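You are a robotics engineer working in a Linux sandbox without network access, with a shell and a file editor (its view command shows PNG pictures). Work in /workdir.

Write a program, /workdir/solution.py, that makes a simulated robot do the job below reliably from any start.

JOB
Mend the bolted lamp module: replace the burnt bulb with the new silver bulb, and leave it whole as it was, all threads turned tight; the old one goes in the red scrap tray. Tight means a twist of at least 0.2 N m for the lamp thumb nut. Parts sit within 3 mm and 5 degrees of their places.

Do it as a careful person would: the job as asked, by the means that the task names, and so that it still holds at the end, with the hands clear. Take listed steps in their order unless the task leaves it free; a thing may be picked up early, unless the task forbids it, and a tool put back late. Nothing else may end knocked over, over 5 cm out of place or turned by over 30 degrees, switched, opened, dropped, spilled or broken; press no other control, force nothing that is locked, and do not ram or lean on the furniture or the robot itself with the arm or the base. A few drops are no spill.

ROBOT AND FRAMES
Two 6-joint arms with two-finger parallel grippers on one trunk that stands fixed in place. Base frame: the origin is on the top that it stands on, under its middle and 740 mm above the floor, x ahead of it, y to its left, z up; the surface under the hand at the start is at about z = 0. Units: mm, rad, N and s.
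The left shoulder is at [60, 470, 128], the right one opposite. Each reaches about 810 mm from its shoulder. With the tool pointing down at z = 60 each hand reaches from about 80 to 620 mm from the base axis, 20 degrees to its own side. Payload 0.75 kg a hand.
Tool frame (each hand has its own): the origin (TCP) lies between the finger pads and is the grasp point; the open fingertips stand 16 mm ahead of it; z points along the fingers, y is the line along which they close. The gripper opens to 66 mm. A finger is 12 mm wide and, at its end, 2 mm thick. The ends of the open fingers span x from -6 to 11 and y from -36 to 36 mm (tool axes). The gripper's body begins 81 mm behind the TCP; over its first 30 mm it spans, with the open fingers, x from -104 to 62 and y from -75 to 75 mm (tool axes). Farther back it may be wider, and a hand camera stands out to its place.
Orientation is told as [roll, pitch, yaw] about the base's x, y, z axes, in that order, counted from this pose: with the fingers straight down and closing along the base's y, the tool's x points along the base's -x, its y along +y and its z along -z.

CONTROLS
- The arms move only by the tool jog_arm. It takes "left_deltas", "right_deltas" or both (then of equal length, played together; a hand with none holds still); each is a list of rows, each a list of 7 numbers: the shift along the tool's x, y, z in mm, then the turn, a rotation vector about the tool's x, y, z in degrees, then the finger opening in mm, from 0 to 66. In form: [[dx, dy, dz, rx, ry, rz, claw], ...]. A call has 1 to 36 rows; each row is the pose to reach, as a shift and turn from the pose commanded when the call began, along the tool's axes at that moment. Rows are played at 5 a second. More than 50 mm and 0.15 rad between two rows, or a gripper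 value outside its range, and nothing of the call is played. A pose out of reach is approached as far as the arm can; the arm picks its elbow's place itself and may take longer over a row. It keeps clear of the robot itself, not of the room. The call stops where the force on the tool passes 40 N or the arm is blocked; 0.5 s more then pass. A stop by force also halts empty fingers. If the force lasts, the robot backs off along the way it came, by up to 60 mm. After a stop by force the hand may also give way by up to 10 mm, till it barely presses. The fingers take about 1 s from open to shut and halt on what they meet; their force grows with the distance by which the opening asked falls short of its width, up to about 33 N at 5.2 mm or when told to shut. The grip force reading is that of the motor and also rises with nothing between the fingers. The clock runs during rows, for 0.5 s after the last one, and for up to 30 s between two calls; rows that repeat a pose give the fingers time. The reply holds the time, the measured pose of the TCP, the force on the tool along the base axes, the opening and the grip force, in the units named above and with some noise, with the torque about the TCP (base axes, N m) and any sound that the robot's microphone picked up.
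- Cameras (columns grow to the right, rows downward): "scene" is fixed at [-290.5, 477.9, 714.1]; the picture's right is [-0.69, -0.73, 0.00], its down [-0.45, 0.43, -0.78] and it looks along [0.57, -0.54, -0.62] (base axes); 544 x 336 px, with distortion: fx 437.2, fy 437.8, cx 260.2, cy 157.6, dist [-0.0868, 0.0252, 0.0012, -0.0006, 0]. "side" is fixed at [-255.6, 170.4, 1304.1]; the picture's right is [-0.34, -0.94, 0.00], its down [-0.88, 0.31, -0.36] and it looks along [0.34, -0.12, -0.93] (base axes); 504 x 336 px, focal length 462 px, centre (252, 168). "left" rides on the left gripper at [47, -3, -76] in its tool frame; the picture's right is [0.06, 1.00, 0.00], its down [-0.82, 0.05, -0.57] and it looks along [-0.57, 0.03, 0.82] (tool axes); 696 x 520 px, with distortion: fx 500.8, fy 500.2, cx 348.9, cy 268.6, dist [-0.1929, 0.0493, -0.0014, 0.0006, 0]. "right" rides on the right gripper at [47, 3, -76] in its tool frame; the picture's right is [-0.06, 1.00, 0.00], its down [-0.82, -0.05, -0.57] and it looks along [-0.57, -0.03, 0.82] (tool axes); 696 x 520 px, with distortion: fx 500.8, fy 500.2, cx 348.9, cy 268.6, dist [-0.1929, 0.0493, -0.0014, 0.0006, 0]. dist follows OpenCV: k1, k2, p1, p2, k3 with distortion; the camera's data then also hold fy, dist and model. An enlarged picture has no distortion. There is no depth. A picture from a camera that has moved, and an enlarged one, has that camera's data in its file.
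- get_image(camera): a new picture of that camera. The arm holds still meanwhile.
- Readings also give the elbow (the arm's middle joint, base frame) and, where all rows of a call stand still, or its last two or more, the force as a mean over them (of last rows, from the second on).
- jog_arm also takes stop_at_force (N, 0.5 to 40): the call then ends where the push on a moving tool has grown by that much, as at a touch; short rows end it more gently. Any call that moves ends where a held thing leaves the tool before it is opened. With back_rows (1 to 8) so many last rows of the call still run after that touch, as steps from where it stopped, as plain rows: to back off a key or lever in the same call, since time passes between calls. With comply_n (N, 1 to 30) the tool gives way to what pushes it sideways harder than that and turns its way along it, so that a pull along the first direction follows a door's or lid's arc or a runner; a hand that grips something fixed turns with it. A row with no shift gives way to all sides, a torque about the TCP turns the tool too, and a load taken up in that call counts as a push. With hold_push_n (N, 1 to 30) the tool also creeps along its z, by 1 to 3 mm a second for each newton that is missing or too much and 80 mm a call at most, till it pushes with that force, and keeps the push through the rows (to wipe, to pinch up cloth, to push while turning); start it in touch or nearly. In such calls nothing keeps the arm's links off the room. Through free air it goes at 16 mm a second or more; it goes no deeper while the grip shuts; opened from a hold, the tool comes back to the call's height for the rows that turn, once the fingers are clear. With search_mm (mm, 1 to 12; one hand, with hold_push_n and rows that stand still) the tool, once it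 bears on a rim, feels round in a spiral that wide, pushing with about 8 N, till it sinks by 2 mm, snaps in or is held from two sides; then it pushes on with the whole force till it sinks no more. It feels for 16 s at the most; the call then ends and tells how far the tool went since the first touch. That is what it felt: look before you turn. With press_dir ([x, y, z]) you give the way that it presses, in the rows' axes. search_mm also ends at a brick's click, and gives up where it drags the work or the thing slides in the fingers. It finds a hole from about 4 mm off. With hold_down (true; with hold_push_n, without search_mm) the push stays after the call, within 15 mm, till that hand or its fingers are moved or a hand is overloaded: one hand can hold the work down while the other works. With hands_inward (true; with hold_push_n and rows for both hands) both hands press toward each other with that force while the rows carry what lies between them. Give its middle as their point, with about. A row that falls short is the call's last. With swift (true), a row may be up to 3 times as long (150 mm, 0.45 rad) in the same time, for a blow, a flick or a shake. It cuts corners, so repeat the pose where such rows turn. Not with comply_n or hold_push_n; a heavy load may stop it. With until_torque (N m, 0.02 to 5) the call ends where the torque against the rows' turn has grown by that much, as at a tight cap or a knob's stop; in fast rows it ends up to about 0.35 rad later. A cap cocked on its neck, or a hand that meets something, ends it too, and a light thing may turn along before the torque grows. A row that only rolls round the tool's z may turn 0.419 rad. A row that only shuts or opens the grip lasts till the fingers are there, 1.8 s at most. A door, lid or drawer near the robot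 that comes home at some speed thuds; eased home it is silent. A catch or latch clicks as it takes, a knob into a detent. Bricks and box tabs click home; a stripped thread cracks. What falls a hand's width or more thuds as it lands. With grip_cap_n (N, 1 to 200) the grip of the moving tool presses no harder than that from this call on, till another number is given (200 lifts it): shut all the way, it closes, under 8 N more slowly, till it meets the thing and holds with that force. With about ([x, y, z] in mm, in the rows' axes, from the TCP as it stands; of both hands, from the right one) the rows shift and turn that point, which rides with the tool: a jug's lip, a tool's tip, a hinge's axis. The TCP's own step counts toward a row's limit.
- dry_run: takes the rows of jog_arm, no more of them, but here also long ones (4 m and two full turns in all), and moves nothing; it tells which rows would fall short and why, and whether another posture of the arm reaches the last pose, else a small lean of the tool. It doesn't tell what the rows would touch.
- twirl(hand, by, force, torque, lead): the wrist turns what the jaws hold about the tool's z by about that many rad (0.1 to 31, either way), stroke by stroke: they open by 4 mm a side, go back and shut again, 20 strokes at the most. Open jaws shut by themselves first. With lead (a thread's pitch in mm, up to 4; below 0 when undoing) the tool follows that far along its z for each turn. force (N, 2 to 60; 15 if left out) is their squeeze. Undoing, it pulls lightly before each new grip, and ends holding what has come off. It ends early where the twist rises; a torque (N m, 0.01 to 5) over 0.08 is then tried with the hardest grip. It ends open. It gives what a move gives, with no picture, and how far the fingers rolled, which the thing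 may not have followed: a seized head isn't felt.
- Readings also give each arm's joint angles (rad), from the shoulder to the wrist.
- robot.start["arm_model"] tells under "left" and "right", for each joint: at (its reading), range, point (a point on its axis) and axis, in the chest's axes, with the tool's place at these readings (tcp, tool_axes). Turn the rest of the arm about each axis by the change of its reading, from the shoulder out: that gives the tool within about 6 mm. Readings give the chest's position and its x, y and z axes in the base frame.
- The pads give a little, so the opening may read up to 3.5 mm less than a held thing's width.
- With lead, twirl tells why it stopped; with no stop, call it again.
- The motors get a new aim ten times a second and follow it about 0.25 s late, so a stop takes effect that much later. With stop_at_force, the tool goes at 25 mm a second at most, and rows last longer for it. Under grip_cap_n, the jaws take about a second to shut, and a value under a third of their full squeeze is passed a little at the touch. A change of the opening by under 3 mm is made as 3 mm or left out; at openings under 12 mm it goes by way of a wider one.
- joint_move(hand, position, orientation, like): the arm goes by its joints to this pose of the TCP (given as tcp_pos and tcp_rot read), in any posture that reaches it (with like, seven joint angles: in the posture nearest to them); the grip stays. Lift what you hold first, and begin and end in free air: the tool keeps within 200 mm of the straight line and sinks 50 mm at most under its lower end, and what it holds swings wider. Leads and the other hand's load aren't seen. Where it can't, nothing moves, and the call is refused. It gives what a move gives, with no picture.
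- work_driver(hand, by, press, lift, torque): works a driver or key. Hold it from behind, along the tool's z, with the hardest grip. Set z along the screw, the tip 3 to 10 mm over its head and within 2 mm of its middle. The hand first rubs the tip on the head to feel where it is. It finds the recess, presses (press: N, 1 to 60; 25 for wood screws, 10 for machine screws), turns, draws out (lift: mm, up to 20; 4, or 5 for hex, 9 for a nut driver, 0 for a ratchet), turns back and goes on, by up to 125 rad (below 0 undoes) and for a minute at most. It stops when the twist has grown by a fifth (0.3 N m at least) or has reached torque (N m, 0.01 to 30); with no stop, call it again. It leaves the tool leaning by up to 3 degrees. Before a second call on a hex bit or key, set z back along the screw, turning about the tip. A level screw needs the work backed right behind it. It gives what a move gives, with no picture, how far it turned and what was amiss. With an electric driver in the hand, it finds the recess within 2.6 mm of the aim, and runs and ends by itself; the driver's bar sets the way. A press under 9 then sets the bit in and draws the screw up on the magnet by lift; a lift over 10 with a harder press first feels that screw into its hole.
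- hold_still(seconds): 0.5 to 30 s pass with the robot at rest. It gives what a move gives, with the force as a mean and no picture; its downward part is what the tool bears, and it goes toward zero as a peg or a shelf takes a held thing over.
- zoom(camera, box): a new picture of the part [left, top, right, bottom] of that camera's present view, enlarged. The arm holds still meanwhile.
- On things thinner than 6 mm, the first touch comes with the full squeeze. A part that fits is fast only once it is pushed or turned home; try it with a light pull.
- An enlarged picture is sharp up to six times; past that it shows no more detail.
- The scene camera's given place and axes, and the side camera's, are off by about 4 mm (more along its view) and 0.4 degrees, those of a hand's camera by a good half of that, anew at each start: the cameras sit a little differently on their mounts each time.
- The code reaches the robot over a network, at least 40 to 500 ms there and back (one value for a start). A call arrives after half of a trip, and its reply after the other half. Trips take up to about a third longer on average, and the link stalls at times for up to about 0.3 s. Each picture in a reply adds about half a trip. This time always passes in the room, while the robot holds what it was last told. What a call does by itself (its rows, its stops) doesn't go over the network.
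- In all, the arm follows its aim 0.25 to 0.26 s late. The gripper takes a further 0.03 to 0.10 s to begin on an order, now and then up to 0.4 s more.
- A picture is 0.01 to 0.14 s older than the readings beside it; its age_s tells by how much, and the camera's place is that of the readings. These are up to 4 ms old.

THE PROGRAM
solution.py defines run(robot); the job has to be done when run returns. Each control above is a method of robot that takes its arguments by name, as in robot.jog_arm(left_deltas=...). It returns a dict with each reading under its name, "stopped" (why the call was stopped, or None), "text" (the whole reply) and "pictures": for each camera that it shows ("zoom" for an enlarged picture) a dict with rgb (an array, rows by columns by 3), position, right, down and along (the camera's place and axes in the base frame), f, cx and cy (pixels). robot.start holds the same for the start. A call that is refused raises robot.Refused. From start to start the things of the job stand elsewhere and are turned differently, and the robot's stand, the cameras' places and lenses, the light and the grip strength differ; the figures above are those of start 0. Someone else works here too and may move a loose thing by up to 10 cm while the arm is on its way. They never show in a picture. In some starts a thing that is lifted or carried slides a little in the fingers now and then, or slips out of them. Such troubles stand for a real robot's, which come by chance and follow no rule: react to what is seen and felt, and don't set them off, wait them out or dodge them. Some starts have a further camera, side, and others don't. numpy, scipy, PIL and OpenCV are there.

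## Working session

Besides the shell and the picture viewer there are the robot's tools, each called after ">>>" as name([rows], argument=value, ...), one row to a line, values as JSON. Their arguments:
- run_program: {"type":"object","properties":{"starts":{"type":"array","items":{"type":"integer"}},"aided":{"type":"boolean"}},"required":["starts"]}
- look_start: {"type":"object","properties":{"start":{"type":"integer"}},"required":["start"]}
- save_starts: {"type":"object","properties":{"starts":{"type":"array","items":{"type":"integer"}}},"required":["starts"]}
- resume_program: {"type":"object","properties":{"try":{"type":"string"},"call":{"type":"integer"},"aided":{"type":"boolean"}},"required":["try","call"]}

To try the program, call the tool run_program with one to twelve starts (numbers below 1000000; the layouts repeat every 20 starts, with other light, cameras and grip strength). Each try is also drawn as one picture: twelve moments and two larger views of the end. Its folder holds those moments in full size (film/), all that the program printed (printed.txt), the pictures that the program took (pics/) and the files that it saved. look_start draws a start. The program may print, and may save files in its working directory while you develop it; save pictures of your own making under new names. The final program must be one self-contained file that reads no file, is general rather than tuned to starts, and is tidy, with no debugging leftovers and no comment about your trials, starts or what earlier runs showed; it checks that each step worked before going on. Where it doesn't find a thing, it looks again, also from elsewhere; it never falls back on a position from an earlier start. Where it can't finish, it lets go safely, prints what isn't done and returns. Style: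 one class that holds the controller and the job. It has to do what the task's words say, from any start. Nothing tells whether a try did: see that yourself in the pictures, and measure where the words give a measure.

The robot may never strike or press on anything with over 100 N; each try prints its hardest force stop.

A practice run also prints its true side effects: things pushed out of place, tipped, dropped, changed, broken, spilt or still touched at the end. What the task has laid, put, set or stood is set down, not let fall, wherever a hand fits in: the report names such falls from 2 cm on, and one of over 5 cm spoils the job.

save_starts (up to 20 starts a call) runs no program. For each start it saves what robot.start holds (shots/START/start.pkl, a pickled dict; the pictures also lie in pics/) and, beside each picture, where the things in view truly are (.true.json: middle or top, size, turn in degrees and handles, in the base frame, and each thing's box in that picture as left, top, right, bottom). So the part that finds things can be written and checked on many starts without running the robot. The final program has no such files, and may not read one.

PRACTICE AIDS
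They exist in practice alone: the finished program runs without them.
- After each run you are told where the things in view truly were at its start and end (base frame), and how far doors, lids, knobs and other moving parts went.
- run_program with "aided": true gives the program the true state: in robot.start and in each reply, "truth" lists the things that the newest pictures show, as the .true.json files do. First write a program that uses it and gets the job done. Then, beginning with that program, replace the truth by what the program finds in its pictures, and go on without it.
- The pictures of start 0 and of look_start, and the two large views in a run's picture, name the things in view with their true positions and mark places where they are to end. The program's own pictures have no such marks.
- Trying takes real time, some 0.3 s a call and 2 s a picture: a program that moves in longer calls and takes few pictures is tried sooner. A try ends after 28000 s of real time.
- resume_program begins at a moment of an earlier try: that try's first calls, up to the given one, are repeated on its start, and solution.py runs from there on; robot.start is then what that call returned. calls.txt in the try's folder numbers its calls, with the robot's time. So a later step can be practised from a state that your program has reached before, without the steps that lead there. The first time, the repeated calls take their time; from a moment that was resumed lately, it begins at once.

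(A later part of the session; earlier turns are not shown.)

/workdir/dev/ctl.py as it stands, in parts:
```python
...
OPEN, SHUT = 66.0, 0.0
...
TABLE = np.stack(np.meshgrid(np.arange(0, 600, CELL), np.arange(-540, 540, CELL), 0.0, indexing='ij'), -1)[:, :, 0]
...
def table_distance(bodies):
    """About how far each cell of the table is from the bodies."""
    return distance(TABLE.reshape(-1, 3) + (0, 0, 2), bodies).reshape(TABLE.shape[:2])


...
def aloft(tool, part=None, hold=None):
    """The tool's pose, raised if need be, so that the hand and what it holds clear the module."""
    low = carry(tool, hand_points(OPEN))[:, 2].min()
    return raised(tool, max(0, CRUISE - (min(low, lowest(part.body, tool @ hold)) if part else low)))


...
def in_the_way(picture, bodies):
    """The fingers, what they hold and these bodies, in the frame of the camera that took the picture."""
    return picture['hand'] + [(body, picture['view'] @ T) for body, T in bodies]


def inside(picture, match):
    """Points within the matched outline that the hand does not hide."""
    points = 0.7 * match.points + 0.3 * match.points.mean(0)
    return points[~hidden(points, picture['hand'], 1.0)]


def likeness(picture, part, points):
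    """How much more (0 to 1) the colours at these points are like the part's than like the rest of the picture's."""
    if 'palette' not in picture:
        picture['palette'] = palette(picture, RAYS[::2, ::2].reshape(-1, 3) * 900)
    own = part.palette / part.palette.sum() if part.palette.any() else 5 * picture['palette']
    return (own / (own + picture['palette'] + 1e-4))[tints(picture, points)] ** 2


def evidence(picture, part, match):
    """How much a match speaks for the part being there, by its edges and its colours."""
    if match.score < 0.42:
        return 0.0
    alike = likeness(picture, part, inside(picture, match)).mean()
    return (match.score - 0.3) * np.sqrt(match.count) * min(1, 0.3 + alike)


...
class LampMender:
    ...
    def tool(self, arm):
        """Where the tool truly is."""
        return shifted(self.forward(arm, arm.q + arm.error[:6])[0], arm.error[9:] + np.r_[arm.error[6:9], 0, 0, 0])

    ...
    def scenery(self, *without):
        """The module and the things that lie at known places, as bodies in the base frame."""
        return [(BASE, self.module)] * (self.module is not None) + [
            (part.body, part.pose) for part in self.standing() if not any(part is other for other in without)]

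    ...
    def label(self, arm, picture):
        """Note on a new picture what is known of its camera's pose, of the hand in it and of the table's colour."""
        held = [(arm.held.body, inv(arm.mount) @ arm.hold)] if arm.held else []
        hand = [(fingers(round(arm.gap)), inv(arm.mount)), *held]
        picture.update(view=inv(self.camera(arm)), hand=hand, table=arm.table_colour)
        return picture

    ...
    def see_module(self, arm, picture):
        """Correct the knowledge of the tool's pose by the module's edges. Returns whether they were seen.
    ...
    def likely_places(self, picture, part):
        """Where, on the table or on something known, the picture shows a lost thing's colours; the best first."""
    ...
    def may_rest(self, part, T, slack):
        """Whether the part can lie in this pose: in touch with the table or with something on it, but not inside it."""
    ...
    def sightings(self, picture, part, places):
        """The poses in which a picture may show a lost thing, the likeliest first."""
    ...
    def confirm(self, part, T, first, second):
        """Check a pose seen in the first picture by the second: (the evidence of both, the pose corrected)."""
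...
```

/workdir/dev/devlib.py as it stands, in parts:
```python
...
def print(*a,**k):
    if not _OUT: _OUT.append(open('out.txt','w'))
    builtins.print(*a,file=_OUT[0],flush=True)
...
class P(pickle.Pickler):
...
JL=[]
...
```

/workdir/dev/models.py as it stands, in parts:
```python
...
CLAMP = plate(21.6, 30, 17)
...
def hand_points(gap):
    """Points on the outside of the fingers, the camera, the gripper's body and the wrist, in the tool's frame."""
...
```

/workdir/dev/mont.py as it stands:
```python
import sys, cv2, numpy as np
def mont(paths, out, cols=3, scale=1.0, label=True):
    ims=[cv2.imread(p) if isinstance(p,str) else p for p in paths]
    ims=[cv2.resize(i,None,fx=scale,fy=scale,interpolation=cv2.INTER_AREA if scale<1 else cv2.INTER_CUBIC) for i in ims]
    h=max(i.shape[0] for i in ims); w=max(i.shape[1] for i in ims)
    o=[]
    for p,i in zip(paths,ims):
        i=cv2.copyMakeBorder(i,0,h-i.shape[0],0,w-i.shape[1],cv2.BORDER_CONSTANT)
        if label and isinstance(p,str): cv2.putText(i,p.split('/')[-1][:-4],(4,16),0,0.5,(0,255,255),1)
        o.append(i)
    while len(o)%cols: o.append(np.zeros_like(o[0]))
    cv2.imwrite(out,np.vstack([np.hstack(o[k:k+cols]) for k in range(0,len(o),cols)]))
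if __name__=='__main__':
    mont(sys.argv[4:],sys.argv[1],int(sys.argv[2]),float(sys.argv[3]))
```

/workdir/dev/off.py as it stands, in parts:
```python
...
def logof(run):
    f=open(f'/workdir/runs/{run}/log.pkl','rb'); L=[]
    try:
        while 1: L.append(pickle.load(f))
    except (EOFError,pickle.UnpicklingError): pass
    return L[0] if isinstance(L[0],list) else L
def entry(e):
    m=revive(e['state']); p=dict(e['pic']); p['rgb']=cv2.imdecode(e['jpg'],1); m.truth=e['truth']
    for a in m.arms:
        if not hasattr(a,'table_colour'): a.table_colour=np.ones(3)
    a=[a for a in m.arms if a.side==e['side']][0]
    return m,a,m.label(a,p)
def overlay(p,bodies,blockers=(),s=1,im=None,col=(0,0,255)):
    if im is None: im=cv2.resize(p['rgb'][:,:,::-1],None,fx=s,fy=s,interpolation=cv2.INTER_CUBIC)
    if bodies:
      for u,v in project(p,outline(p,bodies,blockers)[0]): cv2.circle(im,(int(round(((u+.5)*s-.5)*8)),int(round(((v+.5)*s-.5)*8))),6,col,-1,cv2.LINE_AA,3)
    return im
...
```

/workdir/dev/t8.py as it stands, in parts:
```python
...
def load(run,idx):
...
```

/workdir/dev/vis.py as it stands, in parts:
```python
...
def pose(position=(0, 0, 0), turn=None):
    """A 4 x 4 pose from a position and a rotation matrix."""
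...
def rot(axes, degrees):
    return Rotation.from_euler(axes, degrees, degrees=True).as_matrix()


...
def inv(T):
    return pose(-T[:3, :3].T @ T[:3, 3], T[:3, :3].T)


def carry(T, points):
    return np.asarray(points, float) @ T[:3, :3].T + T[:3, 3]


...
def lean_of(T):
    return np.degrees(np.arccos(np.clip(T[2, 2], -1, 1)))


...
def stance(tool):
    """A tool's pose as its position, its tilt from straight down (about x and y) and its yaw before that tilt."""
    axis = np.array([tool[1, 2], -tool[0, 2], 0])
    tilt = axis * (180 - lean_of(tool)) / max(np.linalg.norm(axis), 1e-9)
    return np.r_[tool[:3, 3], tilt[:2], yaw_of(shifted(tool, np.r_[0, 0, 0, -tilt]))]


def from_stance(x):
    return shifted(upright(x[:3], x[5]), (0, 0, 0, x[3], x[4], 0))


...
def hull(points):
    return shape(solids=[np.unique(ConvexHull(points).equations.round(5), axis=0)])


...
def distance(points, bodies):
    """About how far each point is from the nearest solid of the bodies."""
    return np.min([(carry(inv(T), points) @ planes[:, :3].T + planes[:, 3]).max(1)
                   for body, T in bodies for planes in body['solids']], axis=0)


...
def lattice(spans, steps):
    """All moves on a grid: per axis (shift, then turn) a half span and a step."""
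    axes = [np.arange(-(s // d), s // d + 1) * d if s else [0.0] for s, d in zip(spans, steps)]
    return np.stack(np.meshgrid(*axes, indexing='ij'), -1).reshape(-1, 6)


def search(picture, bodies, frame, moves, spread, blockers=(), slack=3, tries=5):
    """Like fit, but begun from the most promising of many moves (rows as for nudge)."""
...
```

```bash
cd /workdir; for s in 502 513 516; do echo "#### $s"; grep -n -B7 -A2 -E "stopped: " runs/035_start$s/out.txt | grep -v -E "module|sightings|confirm" | awk '{a[NR]=$0} END{for(i=1;i<=NR;i++) print a[i]}' | grep -B6 -A2 -i "force" | cut -c1-220; done; grep -c "out of reach" runs/035*/out.txt
```

```text
#### 502
359-== checkpoint install new bulb call 406 t 1152.8
360-  plan 0.8s left
361- reach left new bulb [234.78  67.95  22.51  19.52   0.9   45.22] pitch 95
363-  [106] locate new bulb True 0.65/293 [-0.08  0.68 -1.45 -0.34 -0.23 -0.17] mine [247.9  84.8  15.6] yaw 42 lean 107.9 true [236.0, 76.0, 17.0] -46.0 108
364:   !! call 409 stopped: stopped in row 12 (left hand): the force on the tool passed its limit at 40 N (the readings are from after the stop); the commanded pose is now the measured one
365-   !! SETBACK the arm was stopped on its way
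366-== checkpoint install new bulb call 409 t 1179.2
#### 513
287-== checkpoint put_aside bulb clamp call 322 t 982.2
288-  plan 0.9s left
289- reach left bulb clamp [121.15 110.06  46.16  -0.07  34.27  -0.99] pitch 125
291-  [81] locate bulb clamp True 0.54/179 [-2.23 -4.44 -2.64  5.51  0.14 -0.88] mine [114.4 106.2  27.5] yaw 86 lean 159.0 true [217.0, 164.0, 9.0] -49.0 0
293-  [82] locate bulb clamp True 0.39/176 [-0.05 -4.72 -2.03  1.99  0.41 -2.62] mine [114.4 101.6  25.5] yaw 83 lean 158.9 true [217.0, 164.0, 9.0] -49.0 0
294:   !! call 328 stopped: stopped in row 5 (left hand): the force on the tool passed its limit at 40 N (the readings are from after the stop); the commanded pose is now the measured one
295-   !! SETBACK the arm was stopped on its way
296-== checkpoint put_aside bulb clamp call 328 t 995.2
297-  plan 1.7s None
298- reach SHOVE bulb clamp [111.41 100.92  33.45]
300:   !! call 331 stopped: stopped in row 34 (left hand): the force on the tool passed its limit at 40 N (the readings are from after the stop); the commanded pose is now the measured one
301-  touch [20.07 -9.8   0.   -1.97 -1.46  1.82] [-0.6, -0.1, 2.4]
302-  touch [-2.4  -0.09  2.08  0.21  0.22 -0.63] [0.4, -1.5, -0.8]
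#### 516
--
658-  settle 8 [ 0.67  1.49 -1.86 -0.26  1.16  0.06]
659-  touch [ 1.46  0.62 -0.93  0.01  0.04  0.06] [8.9, -19.5, 9.6]
660-  touch [ 1.33  0.9  -5.48  0.42 -0.05  0.21] [-1.1, 0.1, 2.1]
661-  [191] hold 0.63/423 wide 0.63/423 [-1.43  0.02 -3.16 -0.1   0.27 -0.05] mine [307.   16.7  87.7] yaw 0 lean 0.2 true [299.0, -2.0, 88.0] -90.0 0
663-  settle 8 [ 0.61  3.13 -8.85 -0.38  1.33  0.13]
664:   !! call 747 stopped: stopped in row 7 (left hand): the force on the tool passed its limit at 40 N (the readings are from after the stop); the commanded pose is now the measured one
665-  touch [  0.39   3.   -15.17   0.5    0.89   0.16] [1.3, -0.1, 0.0]
666-  touch [ 0.23  2.84 -8.12  0.9   0.46  0.2 ] [5.9, -13.2, 9.8]
--
669-  settle 8 [ 0.17  3.41 -9.35 -0.64  1.47  0.13]
670-  touch [ -0.1    2.82 -16.02   1.49   0.87   0.21] [-3.8, 3.2, 26.4]
671-  touch [ 0.45  3.17 -8.88  0.95  0.46  0.15] [-1.4, 3.3, 18.8]
672-  [193] hold 0.63/424 wide 0.63/424 [ 0.11 -0.    0.12 -0.01  0.79  0.01] mine [308.7  15.8  87.8] yaw 0 lean 0.5 true [300.0, -3.0, 88.0] -90.0 0
674-  settle 8 [-0.11  3.64 -9.12 -0.59 -0.18  0.2 ]
675:   !! call 769 stopped: stopped in row 6 (left hand): the force on the tool passed its limit at 40 N (the readings are from after the stop); the commanded pose is now the measured one
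676-  touch [  0.16   3.47 -15.35   0.43   0.25   0.19] [-4.6, 8.8, -4.1]
677-  touch [-1.44  2.38 -8.41  1.03  0.5  -0.07] [4.2, -8.5, 8.3]
678-  [194] hold 0.63/422 wide 0.63/422 [ 0.1   0.02 -0.2   0.06  0.83 -0.02] mine [309.2  16.6  87.6] yaw 1 lean 0.5 true [301.0, -2.0, 88.0] -90.0 0
680-  settle 8 [-1.52  2.42 -8.85 -0.8  -0.3  -0.03]
681-  touch [ -1.36   2.13 -15.24   1.21   0.65  -0.1 ] [3.8, -7.1, 30.4]
682-  touch [-0.74  2.94 -8.25  1.22  0.61 -0.11] [-7.6, 14.1, 10.2]
683-  [195] hold 0.63/423 wide 0.63/423 [ 0.07 -0.02 -0.48  0.01  1.1   0.01] mine [309.2  16.6  87.8] yaw 1 lean 0.6 true [301.0, -3.0, 88.0] -90.0 0
685:   !! call 789 stopped: stopped in row 5 (left hand): the force on the tool passed its limit at 40 N (the readings are from after the stop); the commanded pose is now the measured one
686-   !! SETBACK the arm was stopped on its way
687-== checkpoint install heat shield call 789 t 2060.9
runs/035_start502/out.txt:3
runs/035_start504/out.txt:0
runs/035_start509/out.txt:0
runs/035_start513/out.txt:0
runs/035_start516/out.txt:0
runs/035_start517/out.txt:0
```

```bash
cd /workdir; sed -n 632,700p runs/035_start516/out.txt | grep -v " module " | cut -c1-190; echo ======; sed -n 335,420p runs/035_start502/out.txt | grep -v -E " module |sightings|confirm" | cut -c1-200
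```

```text
  touch [-0.41  0.35  0.62 -0.   -0.03  0.2 ] [6.5, -10.0, 2.1]
  [183] hold 0.76/87 wide 0.77/87 [ 0.02 -0.01 -0.02 -0.    0.04 -0.  ] mine [308.4  60.8  86.9] yaw 135 lean 0.1 true [300.0, 42.0, 87.0] -68.0 180
  settle 3 [-0.13  0.13  0.04  0.13 -0.12  0.17]
  touch [-0.15  0.21 -0.44  0.1   0.08  0.12] [3.5, -7.0, 1.6]
  touch [-0.18  0.32 -1.19  0.22  0.12  0.02] [-4.6, 6.6, -2.8]
  [184] hold 0.64/45 wide 0.64/45 [-0.14  0.03  0.37  0.    0.06 -0.  ] mine [308.4  60.8  48.8] yaw 135 lean 0.2 true [300.0, 42.0, 49.0] -67.0 180
  [185] locate spacer sleeve True 0.78/132 [-0.12 -0.14  0.32  0.22 -0.01  0.  ] mine [308.3  60.6  49.1] yaw 135 lean 0.1 true [300.0, 41.0, 49.0] -67.0 180
== checkpoint install heat shield call 711 t 1925.5
  plan 0.0s left
 reach left heat shield [144.67  -0.56  18.     0.    -0.   -89.97] pitch 0
  [186] locate heat shield True 0.74/447 [ 0.06 -0.89 -0.49 -0.06 -0.06  0.04] mine [144.7  -1.4   6. ] yaw 0 lean 0.1 true [136.0, -19.0, 8.0] -90.0 0
  [187] locate heat shield True 0.64/439 [-0.27 -0.    0.52 -0.13 -0.08  0.05] mine [144.4  -1.4   6.5] yaw 0 lean 0.2 true [136.0, -19.0, 8.0] -90.0 0
  touch [ 0.2   0.43  0.54 -0.19  0.04  0.31] [0.9, -8.8, 0.2]
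  [188] hold 0.64/417 wide 0.64/417 [ 0.08 -0.04  0.84  0.38 -0.17  0.03] mine [144.2  -1.8 105.3] yaw -0 lean 0.1 true [135.0, -19.0, 106.0] -91.0 0
== checkpoint insert call 722 t 1947.6
  [189] hold 0.62/417 wide 0.62/417 [ 0.07  0.11  2.39 -0.37  0.62 -0.09] mine [307.4  18.3 113.3] yaw 0 lean 0.6 true [299.0, 0.0, 114.0] -90.0 1
  touch [0.18 0.84 1.04 0.01 0.14 0.11] [7.3, -13.6, 2.9]
  [190] hold 0.61/417 wide 0.61/417 [-0.02 -0.01  0.05 -0.05 -0.03 -0.01] mine [308.2  18.3  89.4] yaw 0 lean 0.2 true [300.0, -1.0, 90.0] -90.0 0
  settle 8 [ 0.67  1.49 -1.86 -0.26  1.16  0.06]
  touch [ 1.46  0.62 -0.93  0.01  0.04  0.06] [8.9, -19.5, 9.6]
  touch [ 1.33  0.9  -5.48  0.42 -0.05  0.21] [-1.1, 0.1, 2.1]
  [191] hold 0.63/423 wide 0.63/423 [-1.43  0.02 -3.16 -0.1   0.27 -0.05] mine [307.   16.7  87.7] yaw 0 lean 0.2 true [299.0, -2.0, 88.0] -90.0 0
  settle 8 [ 0.61  3.13 -8.85 -0.38  1.33  0.13]
   !! call 747 stopped: stopped in row 7 (left hand): the force on the tool passed its limit at 40 N (the readings are from after the stop); the commanded pose is now the measured one
  touch [  0.39   3.   -15.17   0.5    0.89   0.16] [1.3, -0.1, 0.0]
  touch [ 0.23  2.84 -8.12  0.9   0.46  0.2 ] [5.9, -13.2, 9.8]
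  [192] hold 0.63/424 wide 0.63/424 [ 0.11 -0.01 -0.48 -0.01  0.72  0.04] mine [308.2  16.2  87.6] yaw 0 lean 0.5 true [300.0, -3.0, 88.0] -90.0 0
  settle 8 [ 0.17  3.41 -9.35 -0.64  1.47  0.13]
  touch [ -0.1    2.82 -16.02   1.49   0.87   0.21] [-3.8, 3.2, 26.4]
  touch [ 0.45  3.17 -8.88  0.95  0.46  0.15] [-1.4, 3.3, 18.8]
  [193] hold 0.63/424 wide 0.63/424 [ 0.11 -0.    0.12 -0.01  0.79  0.01] mine [308.7  15.8  87.8] yaw 0 lean 0.5 true [300.0, -3.0, 88.0] -90.0 0
  settle 8 [-0.11  3.64 -9.12 -0.59 -0.18  0.2 ]
   !! call 769 stopped: stopped in row 6 (left hand): the force on the tool passed its limit at 40 N (the readings are from after the stop); the commanded pose is now the measured one
  touch [  0.16   3.47 -15.35   0.43   0.25   0.19] [-4.6, 8.8, -4.1]
  touch [-1.44  2.38 -8.41  1.03  0.5  -0.07] [4.2, -8.5, 8.3]
  [194] hold 0.63/422 wide 0.63/422 [ 0.1   0.02 -0.2   0.06  0.83 -0.02] mine [309.2  16.6  87.6] yaw 1 lean 0.5 true [301.0, -2.0, 88.0] -90.0 0
  settle 8 [-1.52  2.42 -8.85 -0.8  -0.3  -0.03]
  touch [ -1.36   2.13 -15.24   1.21   0.65  -0.1 ] [3.8, -7.1, 30.4]
  touch [-0.74  2.94 -8.25  1.22  0.61 -0.11] [-7.6, 14.1, 10.2]
  [195] hold 0.63/423 wide 0.63/423 [ 0.07 -0.02 -0.48  0.01  1.1   0.01] mine [309.2  16.6  87.8] yaw 1 lean 0.6 true [301.0, -3.0, 88.0] -90.0 0
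   !! call 789 stopped: stopped in row 5 (left hand): the force on the tool passed its limit at 40 N (the readings are from after the stop); the commanded pose is now the measured one
   !! SETBACK the arm was stopped on its way
== checkpoint install heat shield call 789 t 2060.9
== checkpoint insert call 789 t 2060.9
  [196] hold 0.63/427 wide 0.63/426 [-0.09  0.   -0.81  0.01  0.   -0.03] mine [307.8  19.7 103.1] yaw 0 lean 0.8 true [300.0, 0.0, 103.0] -90.0 1
  touch [ 0.24 -0.83  1.7  -0.15 -0.03  0.1 ] [4.8, -8.4, -0.1]
  [197] hold 0.63/427 wide 0.63/427 [ 0.01  0.   -0.02 -0.02  0.02  0.  ] mine [308.1  20.   88.8] yaw 0 lean 0.2 true [300.0, 1.0, 89.0] -90.0 0
  settle 8 [-0.17 -0.75 -0.12  0.17  0.34 -0.04]
  touch [ 0.65 -0.86  3.27 -0.34 -0.27  0.09] [-6.9, 9.5, -7.0]
  touch [-0.25 -0.67 -0.1  -0.18  0.07  0.08] [3.0, -4.2, -0.5]
  [198] hold 0.61/394 wide 0.61/394 [ 0.02 -0.01 -0.04  0.    0.01 -0.  ] mine [308.6  19.9  79.1] yaw 0 lean 0.2 true [300.0, 1.0, 79.0] -90.0 0
  settle 2 [-0.27 -0.27 -0.5   0.24  0.12  0.25]
  touch [-0.14  0.3  -0.71  0.12  0.23 -0.21] [0.5, -0.8, -1.1]
======
== checkpoint install new bulb call 406 t 1152.8
  plan 0.8s left
 reach left new bulb [234.78  67.95  22.51  19.52   0.9   45.22] pitch 95
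  [106] locate new bulb True 0.65/293 [-0.08  0.68 -1.45 -0.34 -0.23 -0.17] mine [247.9  84.8  15.6] yaw 42 lean 107.9 true [236.0, 76.0, 17.0] -46.0 108
   !! call 409 stopped: stopped in row 12 (left hand): the force on the tool passed its limit at 40 N (the readings are from after the stop); the commanded pose is now the measured one
   !! SETBACK the arm was stopped on its way
== checkpoint install new bulb call 409 t 1179.2
  plan 0.9s left
 reach left new bulb [234.82  72.96  23.07  -1.44   1.59  42.16] pitch 110
  [107] locate new bulb True 0.73/190 [ 0.09 -0.31 -0.2   0.01 -0.15 -0.01] mine [248.   84.5  15.4] yaw 42 lean 108.0 true [236.0, 76.0, 17.0] -46.0 108
  [108] locate new bulb True 0.61/253 [-0.02 -0.12  0.41 -0.4   0.16 -0.04] mine [247.9  84.3  16. ] yaw 42 lean 107.6 true [236.0, 76.0, 17.0] -46.0 108
  touch [-0.92  0.96  2.04 -0.    0.12  0.07] [4.1, -10.5, 2.7]
  [109] hold 0.62/106 wide 0.63/106 [ 0.13  0.17  2.07 -0.17  2.12 -0.3 ] mine [248.6  83.1 113. ] yaw 42 lean 105.6 true [237.0, 75.0, 114.0] -46.0 108
  free_place 0.4s [120.   324.    25.09  35.48 -84.79  35.18]
  [110] hold 0.66/106 wide 0.66/106 [-0.08  0.13  0.36  0.04  0.63 -0.17] mine [100.7 304.5 122.6] yaw 45 lean 89.6 true [84.0, 293.0, 123.0] -44.0 93
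 set_down [120.   324.    25.09] lean 90 [ 89.33 293.15  35.78 -11.89  11.86  44.78]
  [111] hold 0.68/106 wide 0.68/106 [ 0.03 -0.13 -0.13  0.15 -0.1   0.2 ] mine [100.3 303.8  37.7] yaw 45 lean 90.1 true [84.0, 293.0, 38.0] -44.0 93
  touch [-0.03  0.56  0.34  0.07 -0.05  0.13] [1.3, 0.0, 0.3]
   !! SETBACK the new bulb is not where it should be
== checkpoint RECOVER new bulb call 425 t 1212.2
== checkpoint install new bulb call 441 t 1350.3
  plan 0.1s left
 reach left new bulb [ 77.98 280.62  18.61  37.42 -36.99  45.33] pitch 55
  [120] locate new bulb True 0.72/277 [-0.6   0.43 -1.25 -0.04  0.23  0.06] mine [ 96.8 300.7  15.9] yaw 45 lean 107.4 true [81.0, 289.0, 17.0] -43.0 108
  [121] locate new bulb True 0.69/243 [ 0.23  0.1   0.18  0.2  -0.06  0.05] mine [ 97.1 300.8  16. ] yaw 45 lean 107.6 true [81.0, 289.0, 17.0] -43.0 108
  touch [-0.2   1.01  1.18 -0.35 -0.13  0.24] [-0.2, -2.5, -4.2]
  [122] hold 0.74/115 wide 0.74/115 [ 0.7   0.19  0.75 -0.04 -0.19 -0.16] mine [ 97.5 299.9 114. ] yaw 45 lean 108.0 true [81.0, 288.0, 115.0] -43.0 108
  free_place 0.2s [120. 324.   0.   0.   0. -15.]
```

```bash
cd /workdir/dev; cat > t17.py <<'EOF'
# when did the leaflet move?
from off import *
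for run in sys.argv[1:]:
    last=None; print(run)
    for k,e in enumerate(logof(run)):
        t=[t for t in e['truth'] if 'leaflet' in t['name']]
        if not t: continue
        c=(tuple(t[0]['centre']),t[0]['yaw'])
        if last and last[0]!=c: print('  moved between pictures',last[1],'and',k,'calls',last[2],e['call'],last[0],c)
        last=c,k,e['call']
EOF
python3 t17.py 035_start502 035_start509 035_start513
```

```text
035_start502
  moved between pictures 68 and 69 calls 304 311 ((387.0, 164.0, 133.0), -96.0) ((388.0, 164.0, 133.0), -96.0)
  moved between pictures 98 and 99 calls 388 394 ((388.0, 164.0, 133.0), -96.0) ((389.0, 164.0, 133.0), -95.0)
035_start509
  moved between pictures 105 and 106 calls 405 411 ((384.0, 15.0, 133.0), -98.0) ((386.0, 15.0, 133.0), -98.0)
035_start513
  moved between pictures 76 and 77 calls 310 316 ((381.0, -83.0, 133.0), -80.0) ((385.0, -87.0, 133.0), -81.0)
```

```bash
cd /workdir/dev; cat > t18.py <<'EOF'
from off import *
np.set_printoptions(precision=0)
for run,ks in (('035_start502',(67,68,69,97,98,99)),('035_start509',(104,105,106)),('035_start513',(75,76,77))):
    L=logof(run); print(run)
    for k in ks:
        m,a,p=entry(L[k]); T=m.tool(a); pts=carry(T,hand_points(OPEN))
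        t=[t for t in L[k]['truth'] if 'leaflet' in t['name']]
        print(k,L[k]['call'],a.side,stance(T),'held',a.held and a.held.name,'obst dist',distance(pts,m.obstacles).min().round(),'xmax pt',pts[np.argmax(pts[:,0])],'others',[ (b.side,b.resting,stance(m.tool(b))[:3]) for b in m.arms if b is not a],'module',m.module[:2,3])
    print(t and t[0])
    for b,_ in m.obstacles:
        d=table_distance([(b,pose())]); c=TABLE[d<=0]; print('  obstacle foot',c.min(0),c.max(0)) if len(c) else None
EOF
python3 t18.py; for r in 502:304:311 502:388:394 509:405:411 513:310:316; do IFS=: read s a b <<<"$r"; echo == $s; sed -n "${a},${b}p" ../runs/035_start$s/calls.txt | tr '\n' ';'; echo; done
```

```text
035_start502
67 300 right [161. 108.  80.  11. -11.  45.] held None obst dist 117.0 xmax pt [231. 146. 232.] others [('left', True, array([229., 381., 252.]))] module [162. 110.]
68 304 right [161. 109. 154.  11. -11.  45.] held burnt bulb obst dist 141.0 xmax pt [230. 147. 306.] others [('left', True, array([229., 381., 252.]))] module [162. 110.]
69 311 right [172. -73. 173.   0.  20.  -0.] held None obst dist 56.0 xmax pt [322. -52. 251.] others [('left', True, array([229., 380., 252.]))] module [162. 110.]
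97 384 left [213. 265.  54.  -0.  -0. -16.] held None obst dist 45.0 xmax pt [330. 255. 179.] others [('right', True, array([ 229., -381.,  251.]))] module [162. 110.]
98 388 left [214. 265. 156.  -0.   0. -16.] held new bulb obst dist 77.0 xmax pt [331. 255. 281.] others [('right', True, array([ 229., -381.,  251.]))] module [162. 110.]
99 394 left [171.  99. 168.  -0.  20.   0.] held None obst dist 54.0 xmax pt [322.  78. 246.] others [('right', True, array([ 228., -380.,  251.]))] module [162. 110.]
{'name': 'lamp module leaflet', 'centre': [389.0, 164.0, 133.0], 'size': [420.0, 193.0, 265.0], 'yaw': -95.0, 'tilt': 0, 'foot_top_z': [0.0, 265.0]}
  obstacle foot [288. -48.   0.] [596. 408.   0.]
  obstacle foot [ 480. -540.    0.] [596. 536.   0.]
035_start509
104 401 left [165.  65.  48.   0.   0. -91.] held None obst dist 101.0 xmax pt [241.  89. 148.] others [('right', True, array([ 228., -381.,  252.]))] module [165.  65.]
105 405 left [165.  64. 119.  -0.   0. -90.] held bulb clamp obst dist 124.0 xmax pt [241.  89. 218.] others [('right', True, array([ 228., -381.,  252.]))] module [165.  65.]
106 411 left [226. 143. 169.   0.  20.  -0.] held None obst dist 24.0 xmax pt [377. 165. 247.] others [('right', True, array([ 228., -381.,  252.]))] module [165.  65.]
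{'name': 'lamp module leaflet', 'centre': [386.0, 15.0, 133.0], 'size': [420.0, 193.0, 265.0], 'yaw': -98.0, 'tilt': 0, 'foot_top_z': [0.0, 265.0]}
  obstacle foot [ 280. -192.    0.] [596. 248.   0.]
  obstacle foot [ 480. -540.    0.] [596. 536.   0.]
035_start513
75 307 left [110.  53.  50.   0.  -0. -91.] held None obst dist 117.0 xmax pt [185.  77. 150.] others [('right', True, array([ 229., -380.,  251.]))] module [110.  52.]
76 310 left [109.  53. 118.   0.  -0. -91.] held bulb clamp obst dist 140.0 xmax pt [184.  77. 218.] others [('right', True, array([ 229., -380.,  251.]))] module [110.  52.]
77 316 left [249. 154. 168.  -0.   5.   0.] held None obst dist 22.0 xmax pt [374. 132. 283.] others [('right', True, array([ 229., -380.,  251.]))] module [110.  52.]
{'name': 'lamp module leaflet', 'centre': [385.0, -87.0, 133.0], 'size': [420.0, 193.0, 265.0], 'yaw': -81.0, 'tilt': 0, 'foot_top_z': [0.0, 265.0]}
  obstacle foot [ 268. -304.    0.] [596. 136.   0.]
  obstacle foot [ 476. -540.    0.] [596. 536.   0.]
== 502
304 798.4 s get_image;305 802.0 s jog_arm;306 803.3 s jog_arm;307 805.0 s jog_arm;308 806.5 s jog_arm;309 808.1 s jog_arm;310 811.4 s jog_arm;311 811.6 s get_image;
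== 502
388 1033.9 s get_image;389 1037.4 s jog_arm;390 1038.6 s jog_arm;391 1040.3 s jog_arm;392 1042.0 s jog_arm;393 1045.3 s jog_arm;394 1045.5 s get_image;
== 509
405 1167.5 s get_image;406 1171.8 s jog_arm;407 1173.3 s jog_arm;408 1175.6 s jog_arm;409 1177.5 s jog_arm;410 1182.2 s jog_arm;411 1182.7 s get_image;
== 513
310 861.8 s get_image;311 867.7 s jog_arm;312 869.1 s jog_arm;313 871.3 s jog_arm;314 873.0 s jog_arm;315 876.4 s jog_arm;316 876.7 s get_image;
```

```bash
cd /workdir/dev; cat > t19.py <<'EOF'
from off import *
np.set_printoptions(precision=0)
for run,k,a0,a1,tm,lf in (('035_start502',69,304,311,(150,100),(387,164,-96)),('035_start502',99,388,394,(150,100),(387,164,-96)),('035_start509',106,405,411,(150,50),(384,15,-98)),('035_start513',77,310,316,(100,50),(381,-83,-80))):
    L=logof(run); m,a,p=entry(L[k]); JL=pickle.load(open(f'/workdir/runs/{run}/jl.pkl','rb'))
    W=m.module@inv(pose((*tm,0)))   # true -> mine
    T=W@pose((lf[0],lf[1],0),rot('z',lf[2]+90))
    leaf=[(hull([(x,y,z) for y in(-210,210) for x,z in((-96.5,0),(96.5,0),(0,265))]),T)]
    print(run,[l.strip() for l in open(f'/workdir/runs/{run}/out.txt') if 'CHAOS' in l and False])
    for j in JL:
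        if a0<j['call']<=a1:
            arm=[b for b in m.arms if b.side==j['side']][0]; P=[]
            for q in (j['q0'],j['got']): arm.q=q; P.append(stance(m.tool(arm)))
            d=[]
            for u in np.linspace(0,1,21):
                X=aloft(from_stance(P[0]+(P[1]-P[0])*u)); pts=carry(X,hand_points(OPEN)); dd=distance(pts,leaf); d.append((dd.min().round(),u.round(2),hand_points(OPEN)[dd.argmin()],distance(pts,m.obstacles).min().round()))
            print(' ',j['call'],j['side'],P[0],P[1],min(d,key=lambda x:x[0]))
EOF
python3 t19.py; cd ..; for s in 502 509 513; do grep -A12 CHAOS runs/035_start$s/out.txt | grep -E "CHAOS|TRUE" | awk '/CHAOS/{print; n=0; next} n++==0{sub(/.*TRUE/,"   TRUE"); print}'; done; sed -n 262,312p runs/035_start513/out.txt | grep -v " module " | cut -c1-200
```

```text
035_start502 []
  305 right [161. 109. 154.  11. -11.  45.] [169. -28. 168.   3.  -2.  43.] (np.float64(116.0), np.float64(1.0), array([-26., -65., -50.]), np.float64(119.0))
  310 right [171. -72. 167.   2.  -2.  43.] [172. -73. 173.   0.  20.  -0.] (np.float64(42.0), np.float64(1.0), array([-115.,   22., -125.]), np.float64(56.0))
035_start502 []
  389 left [214. 265. 156.  -0.   0. -16.] [173. 141. 157.   0.   0. -43.] (np.float64(81.0), np.float64(0.0), array([-115.,   22., -125.]), np.float64(77.0))
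  393 left [160. 100. 162.  -1.   0. -43.] [171.  99. 168.  -0.  20.   0.] (np.float64(56.0), np.float64(1.0), array([-115.,  -22., -125.]), np.float64(54.0))
035_start509 []
  406 left [165.  64. 119.  -0.   0. -90.] [192. 110. 118.   0.   0. -75.] (np.float64(104.0), np.float64(1.0), array([-26.,  65., -50.]), np.float64(103.0))
  410 left [216. 147. 116.   0.   0. -75.] [226. 143. 169.   0.  20.  -0.] (np.float64(27.0), np.float64(1.0), array([-115.,  -22., -125.]), np.float64(24.0))
035_start513 []
  311 left [109.  53. 118.   0.  -0. -91.] [241. 136. 118.  -0.  -0. -41.] (np.float64(11.0), np.float64(1.0), array([-104.,   22., -102.]), np.float64(8.0))
  315 left [279. 158. 119.  -0.  -0. -41.] [249. 154. 168.  -0.   5.   0.] (np.float64(-7.0), np.float64(0.5), array([-104.,  -22., -102.]), np.float64(-12.0))
   !! CHAOS drop thumb nut [114.16 268.78  99.33]
   TRUE  [114.0, 222.0, 11.0] -15.0 0
   !! CHAOS drop heat shield [214.37 351.75  99.98]
   TRUE  [207.0, 325.0, 8.0] 10.0 0
   !! CHAOS drop bulb clamp [218.52 -34.6  106.16]
   TRUE  [187.0, -5.0, 12.0] -9.0 6
   !! CHAOS drop burnt bulb [162.89 -78.55 112.55]
   TRUE  [247.0, -19.0, 20.0] 100.0 117
   !! CHAOS drop new bulb [159.34 100.79 105.78]
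   TRUE  [236.0, 76.0, 17.0] -46.0 108
   !! CHAOS drop spacer sleeve [185.35 168.4  103.48]
   TRUE  [249.0, 170.0, 7.0] -67.0 90
   !! CHAOS drop thumb nut [169.54  93.97 101.29]
   TRUE 
   !! CHAOS drop thumb nut [196.32 193.99  99.51]
   TRUE 
   !! CHAOS drop thumb nut [253.89 160.16  97.57]
   TRUE  [211.0, 207.0, 11.0] -109.0 63
   !! CHAOS drop heat shield [168.75 278.51  99.28]
   TRUE  [149.0, 246.0, 8.0] 7.0 0
   !! CHAOS drop spacer sleeve [284.31 107.37 103.7 ]
   TRUE  [293.0, 181.0, 7.0] -16.0 90
   !! CHAOS drop spacer sleeve [281.09  39.87 105.58]
   TRUE  [250.0, 94.0, 16.0] -29.0 0
   !! CHAOS drop bulb clamp [215.37 145.64  95.95]
   TRUE  [242.0, 94.0, 9.0] 1.0 180
   !! CHAOS drop burnt bulb [ 153.1  -141.29  114.91]
   TRUE  [120.0, -67.0, 17.0] 136.0 108
   !! CHAOS drop thumb nut [109.45 159.52  98.15]
   TRUE  [169.0, 167.0, 11.0] -92.0 63
   !! CHAOS drop heat shield [192.09 175.05  97.59]
   TRUE  [162.0, 143.0, 12.0] -51.0 9
   !! CHAOS drop spacer sleeve [217.56  83.66 104.22]
   TRUE  [174.0, 80.0, 7.0] -23.0 90
   !! CHAOS drop bulb clamp [278.44 158.03  98.06]
   TRUE  [217.0, 164.0, 9.0] -49.0 0
   !! CHAOS drop spacer sleeve [ 87.78  -4.08 108.6 ]
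   TRUE  [115.0, 17.0, 49.0] -102.0 0
  [74] locate bulb clamp True 0.73/325 [-0.03 -0.45 -0.99 -0.31  0.01 -0.01] mine [109.7  51.8  37.5] yaw -1 lean 0.3 true [100.0, 50.0, 39.0] -90.0 0
  [75] locate bulb clamp True 0.59/312 [-0.09  0.28  0.62 -0.1  -0.24  0.13] mine [109.5  52.1  38.1] yaw -1 lean 0.5 true [100.0, 50.0, 39.0] -90.0 0
  touch [ 0.63 -1.43  1.88 -0.29  0.    0.3 ] [0.2, 6.2, -6.0]
  [76] hold 0.57/375 wide 0.57/376 [-0.06  0.03 -0.27 -0.01  0.07 -0.07] mine [108.9  53.4 105.9] yaw -1 lean 0.4 true [99.0, 52.0, 106.0] -90.0 0
  free_place 0.7s [348. 204.   0.   0.   0.  90.]
   !! CHAOS drop bulb clamp [278.44 158.03  98.06]
   !! SETBACK the bulb clamp is not where it should be
== checkpoint RECOVER bulb clamp call 314 t 873.0
  [77] sightings 32.8s [[248.0, 139.0, 9.0], [206.0, 185.0, 65.0]] [228. 165.  -3.] lean 0; [227. 165.   4.] lean 13; TRUE  [217.0, 164.0, 9.0] -49.0 0
  [78] sightings 95.6s [[249.0, 140.0, 10.0], [88.0, 108.0, 34.0]] [126. 116.  50.] lean 162; [122. 114.  39.] lean 165; TRUE  [217.0, 164.0, 9.0] -49.0 0
  [79] sightings 63.3s [[239.0, 139.0, 11.0], [112.0, 86.0, 32.0]] [121.  92.  96.] lean 147; [119.  51.  54.] lean 153; TRUE  [217.0, 164.0, 9.0] -49.0 0
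  [79] confirm 4.6 0.72/36 [123.  58.  67.] lean 150
  [79] confirm 11.6 0.74/260 [114. 115.  40.] lean 156
  [79] confirm 11.0 0.77/209 [125. 117.  54.] lean 142
== checkpoint put_aside bulb clamp call 320 t 945.2
  plan 0.2s left
 reach left bulb clamp [119.52 115.23  44.89  -6.95  37.77  -3.84] pitch 120
  [80] locate bulb clamp True 0.72/318 [-0.19 -4.54 -2.33  8.2   1.61 -0.09] mine [116.7 110.   30.2] yaw 89 lean 159.3 true [217.0, 164.0, 9.0] -49.0 0
   !! SETBACK the bulb clamp has moved
== checkpoint put_aside bulb clamp call 322 t 982.2
  plan 0.9s left
 reach left bulb clamp [121.15 110.06  46.16  -0.07  34.27  -0.99] pitch 125
  [81] locate bulb clamp True 0.54/179 [-2.23 -4.44 -2.64  5.51  0.14 -0.88] mine [114.4 106.2  27.5] yaw 86 lean 159.0 true [217.0, 164.0, 9.0] -49.0 0
  [82] locate bulb clamp True 0.39/176 [-0.05 -4.72 -2.03  1.99  0.41 -2.62] mine [114.4 101.6  25.5] yaw 83 lean 158.9 true [217.0, 164.0, 9.0] -49.0 0
   !! call 328 stopped: stopped in row 5 (left hand): the force on the tool passed its limit at 40 N (the readings are from after the stop); the commanded pose is now the measured one
   !! SETBACK the arm was stopped on its way
== checkpoint put_aside bulb clamp call 328 t 995.2
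  plan 1.7s None
 reach SHOVE bulb clamp [111.41 100.92  33.45]
   !! call 331 stopped: stopped in row 34 (left hand): the force on the tool passed its limit at 40 N (the readings are from after the stop); the commanded pose is now the measured one
  touch [20.07 -9.8   0.   -1.97 -1.46  1.82] [-0.6, -0.1, 2.4]
  touch [-2.4  -0.09  2.08  0.21  0.22 -0.63] [0.4, -1.5, -0.8]
   !! SETBACK the bulb clamp cannot be gripped where it lies
== checkpoint RECOVER bulb clamp call 333 t 1045.7
  [84] sightings 101.5s [[76.0, 105.0, 15.0], [99.0, 89.0, 104.0]] [161.  49.  55.] lean 96; [161.  58.  55.] lean 96; TRUE  [217.0, 164.0, 9.0] -49.0 0
  [85] sightings 91.4s [[249.0, 138.0, 10.0], [114.0, 115.0, 15.0]] [85. 86. 42.] lean 75; [85. 78. 41.] lean 75; TRUE  [217.0, 164.0, 9.0] -49.0 0
  [86] sightings 68.6s [[133.0, 103.0, 32.0], [85.0, 62.0, 37.0]] [117.  80.  61.] lean 168; [68. 96. 45.] lean 110; TRUE  [217.0, 164.0, 9.0] -49.0 0
  [86] confirm 8.7 0.57/264 [116.  69.  43.] lean 166
  [86] confirm 9.1 0.64/219 [119.  81.  69.] lean 170
```

```bash
cd /workdir/dev; cat mont.py; cat > t20.py <<'EOF'
from off import *
L=logof('035_start513'); ims=[]
m80,_,_=entry(L[80])
for k in (77,78,79,80):
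    m,a,p=entry(L[k]); m.see_module(a,p); p=m.label(a,p)
    im=overlay(p,[(CLAMP,p['view']@m80.clamp.pose)],p['hand'])
    ims.append(im)
cv2.imwrite('/workdir/view/m.png',np.vstack([np.hstack(ims[:2]),np.hstack(ims[2:])]))
print([(t['name'],t.get('centre')) for t in L[79]['truth']])
EOF
python3 t20.py
```

```text
import sys, cv2, numpy as np
def mont(paths, out, cols=3, scale=1.0, label=True):
    ims=[cv2.imread(p) if isinstance(p,str) else p for p in paths]
    ims=[cv2.resize(i,None,fx=scale,fy=scale,interpolation=cv2.INTER_AREA if scale<1 else cv2.INTER_CUBIC) for i in ims]
    h=max(i.shape[0] for i in ims); w=max(i.shape[1] for i in ims)
    o=[]
    for p,i in zip(paths,ims):
        i=cv2.copyMakeBorder(i,0,h-i.shape[0],0,w-i.shape[1],cv2.BORDER_CONSTANT)
        if label and isinstance(p,str): cv2.putText(i,p.split('/')[-1][:-4],(4,16),0,0.5,(0,255,255),1)
        o.append(i)
    while len(o)%cols: o.append(np.zeros_like(o[0]))
    cv2.imwrite(out,np.vstack([np.hstack(o[k:k+cols]) for k in range(0,len(o),cols)]))
if __name__=='__main__':
    mont(sys.argv[4:],sys.argv[1],int(sys.argv[2]),float(sys.argv[3]))
  [-1] module 0.00/0 no
  [-1] module 0.65/397 [-0.08 -0.11 -0.24 -0.21  0.16  0.02]
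  [-1] module 0.64/1190 [ 0.03 -0.01 -0.62  0.13  0.07  0.03]
  [-1] module 0.63/738 [-0.11 -0.04 -0.05  0.02  0.06 -0.02]
[('new silver bulb', [140.0, 256.0, 28.0]), ('bulb clamp', [217.0, 164.0, 9.0]), ('heat shield', [251.0, 287.0, 8.0]), ('spacer sleeve', [121.0, 298.0, 16.0]), ('spacer sleeve', [206.0, 83.0, 16.0]), ('lamp thumb nut', [94.0, 203.0, 11.0]), ('lamp thumb nut', [206.0, 23.0, 11.0]), ('burnt bulb', [100.0, 50.0, 52.0]), ('red scrap tray', None), ('red scrap tray', [120.0, -240.0, 18.0]), ('lamp module leaflet', [385.0, -87.0, 133.0])]
```

View /workdir/view/m.png

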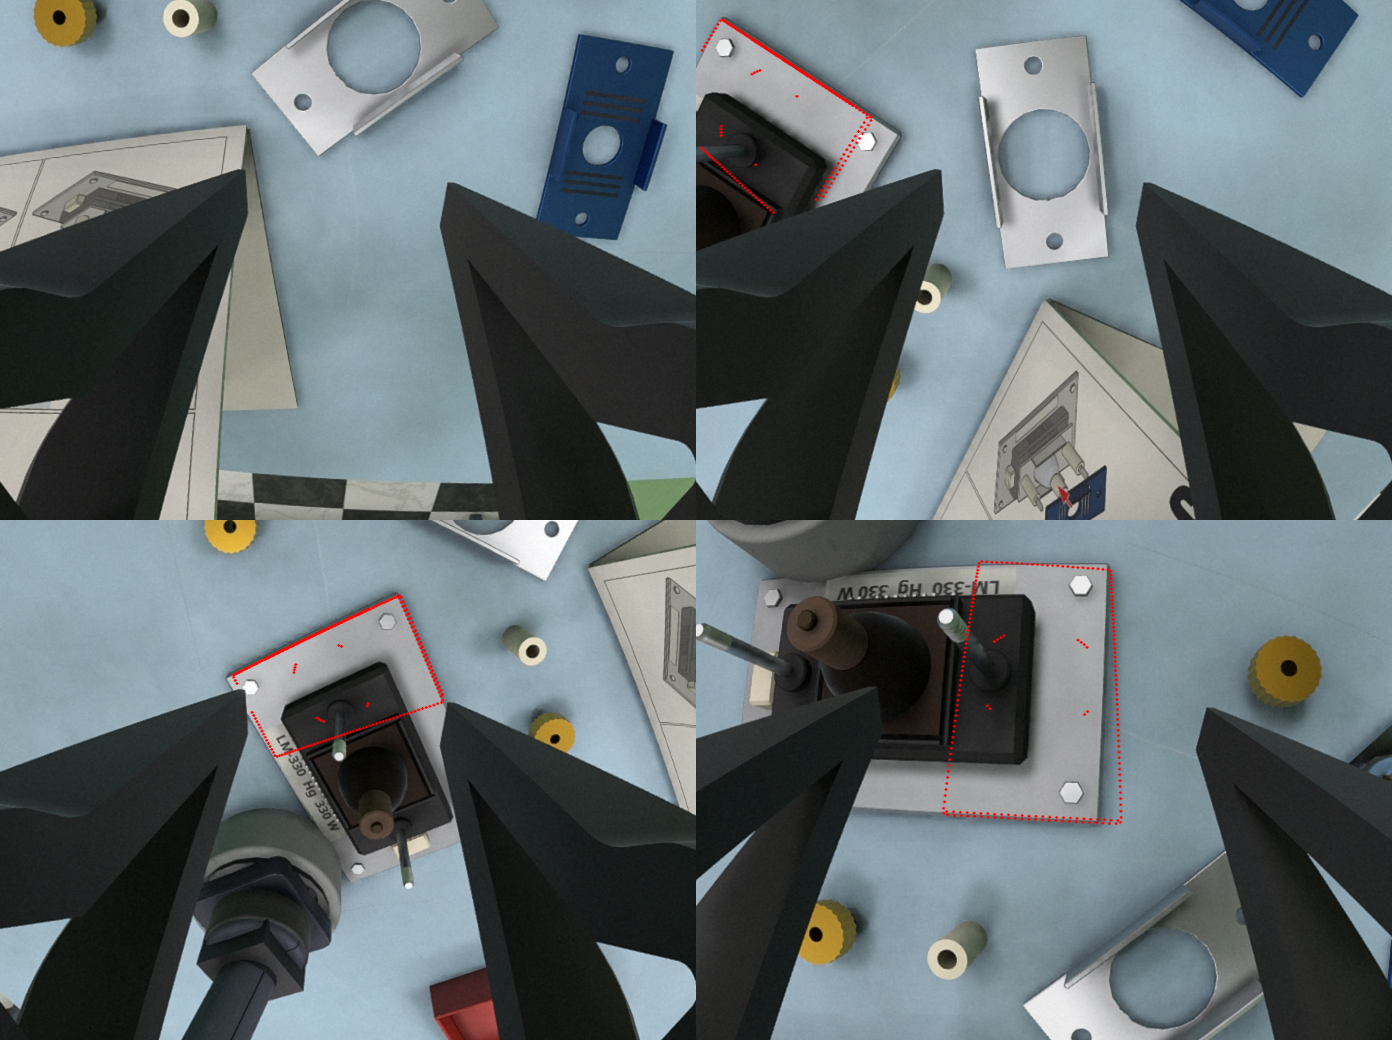

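```bash
cd /workdir/dev; cat > t21.py <<'EOF'
from off import *
import time
np.set_printoptions(precision=1)
L=logof('035_start513'); P={}
for k in (77,78,79):
    m,a,p=entry(L[k]); m.see_module(a,p); P[k]=m.label(a,p)
part=m.clamp; W=m.module@inv(pose((100,50,0)))
T=W@pose((217,164,0),rot('z',-49+90))
for k in (77,78):
    p=P[k]; mt=search(p,[(CLAMP,pose())],p['view']@T,lattice((6,6,0,0,0,4),(1,1,1,1,1,2)),np.full(6,5),in_the_way(p,m.scenery(part)))
    X=T@mt.move; print(k,'true',X[:3,3],mt.score,mt.count,'ev',evidence(p,part,mt),'like',likeness(p,part,inside(p,mt)).mean(),m.may_rest(part,X,12),m.may_rest(part,X,4.5))
    print('  places',np.round(m.likely_places(p,part)).tolist())
    print('  confirm',m.confirm(part,X,p,P[77+78-k])[0])
t=time.process_time()
for X in m.sightings(P[78],part,m.likely_places(P[78],part)): print(X[:3,3],lean_of(X))
EOF
python3 t21.py | cut -c1-260; cat t10.py
```

```text
  [-1] module 0.00/0 no
  [-1] module 0.65/397 [-0.1 -0.1 -0.2 -0.2  0.2  0. ]
  [-1] module 0.64/1190 [ 0.  -0.  -0.6  0.1  0.1  0. ]
77 true [228.3 164.7  -3. ] 0.766053475599208 303 ev 4.8194053489613795 like 0.2940683155124674 True True
  places [[248.0, 139.0, 9.0], [206.0, 185.0, 65.0], [213.0, 90.0, 42.0]]
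  confirm 0.0
78 true [227.8 163.7  -3.4] 0.7725817608405169 300 ev 4.432739902069046 like 0.2415451436710931 True True
  places [[249.0, 140.0, 10.0], [88.0, 108.0, 34.0], [114.0, 120.0, 75.0], [131.0, 111.0, 16.0], [141.0, 118.0, 41.0], [209.0, 186.0, 55.0], [211.0, 184.0, 81.0], [113.0, 75.0, 50.0], [135.0, 94.0, 88.0]]
  confirm 0.0
  [-1] sightings 60.9s [[249.0, 140.0, 10.0], [88.0, 108.0, 34.0]] [126. 116.  50.] lean 162; [122. 114.  39.] lean 165; TRUE  [217.0, 164.0, 9.0] -49.0 0
[126.  115.8  49.6] 161.92399624621638
[122.  114.3  38.9] 165.21578464124917
[121.6 115.1  44.2] 148.21836045834038
[144.7 116.   52.2] 120.05664374057439
[126.  116.5  53.5] 143.45286199923942
# error of the held part relative to the module, old and new see_module
from off import *
from off import _OUT
import io,glob,textwrap,re
_OUT[0]=io.StringIO(); import builtins; pr=builtins.print
import off
exec(textwrap.dedent(open('old/see_module_025.txt').read()).replace('see_module','old_see'),off.__dict__)
res=[]
for d in sorted(glob.glob(f'/workdir/runs/{sys.argv[1]}*'))[int(sys.argv[2])::2]:
    run=d.split('/')[-1]; L=logof(run)
    t0=[t for t in L[0]['truth']+L[1]['truth']+L[2]['truth'] if t['name']=='heat shield']
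    if not t0: continue
    mod=np.array(t0[0]['centre'],float)*(1,1,0)
    for i,e in enumerate(L):
        m,a,p=entry(e)
        if not a.held or not a.placed: continue
        P=m.tool(a)@a.hold
        if np.linalg.norm((P[:3,3]-(m.module@a.held.seat)[:3,3])[:2])>6: continue
        key={'new bulb':'new silver'}.get(a.held.name,a.held.name)
        ts=[t for t in e['truth'] if key in t['name'] and 'centre' in t]
        if not ts: continue
        m.see_hold(a,p); out=[]
        for f in (None,off.old_see,M.see_module):
            m2=revive(state(m)); a2=[x for x in m2.arms if x.side==a.side][0]
            if f: f(m2,a2,m2.label(a2,p))
            c=carry(inv(m2.module)@m2.tool(a2)@a2.hold,(0,0,(a.held.height-2*(a.held.body is BULB))/2))
            if abs(yaw_of(m2.module))>90: c[:2]*=-1
            tc=min((np.array(t['centre'])-mod for t in ts),key=lambda x:np.linalg.norm(x-c)); out.append(c-tc)
        res.append((run,i,a.held.name,P[2,3],*out))
pickle.dump(res,open(f'/tmp/t10_{sys.argv[2]}.pkl','wb'))
```

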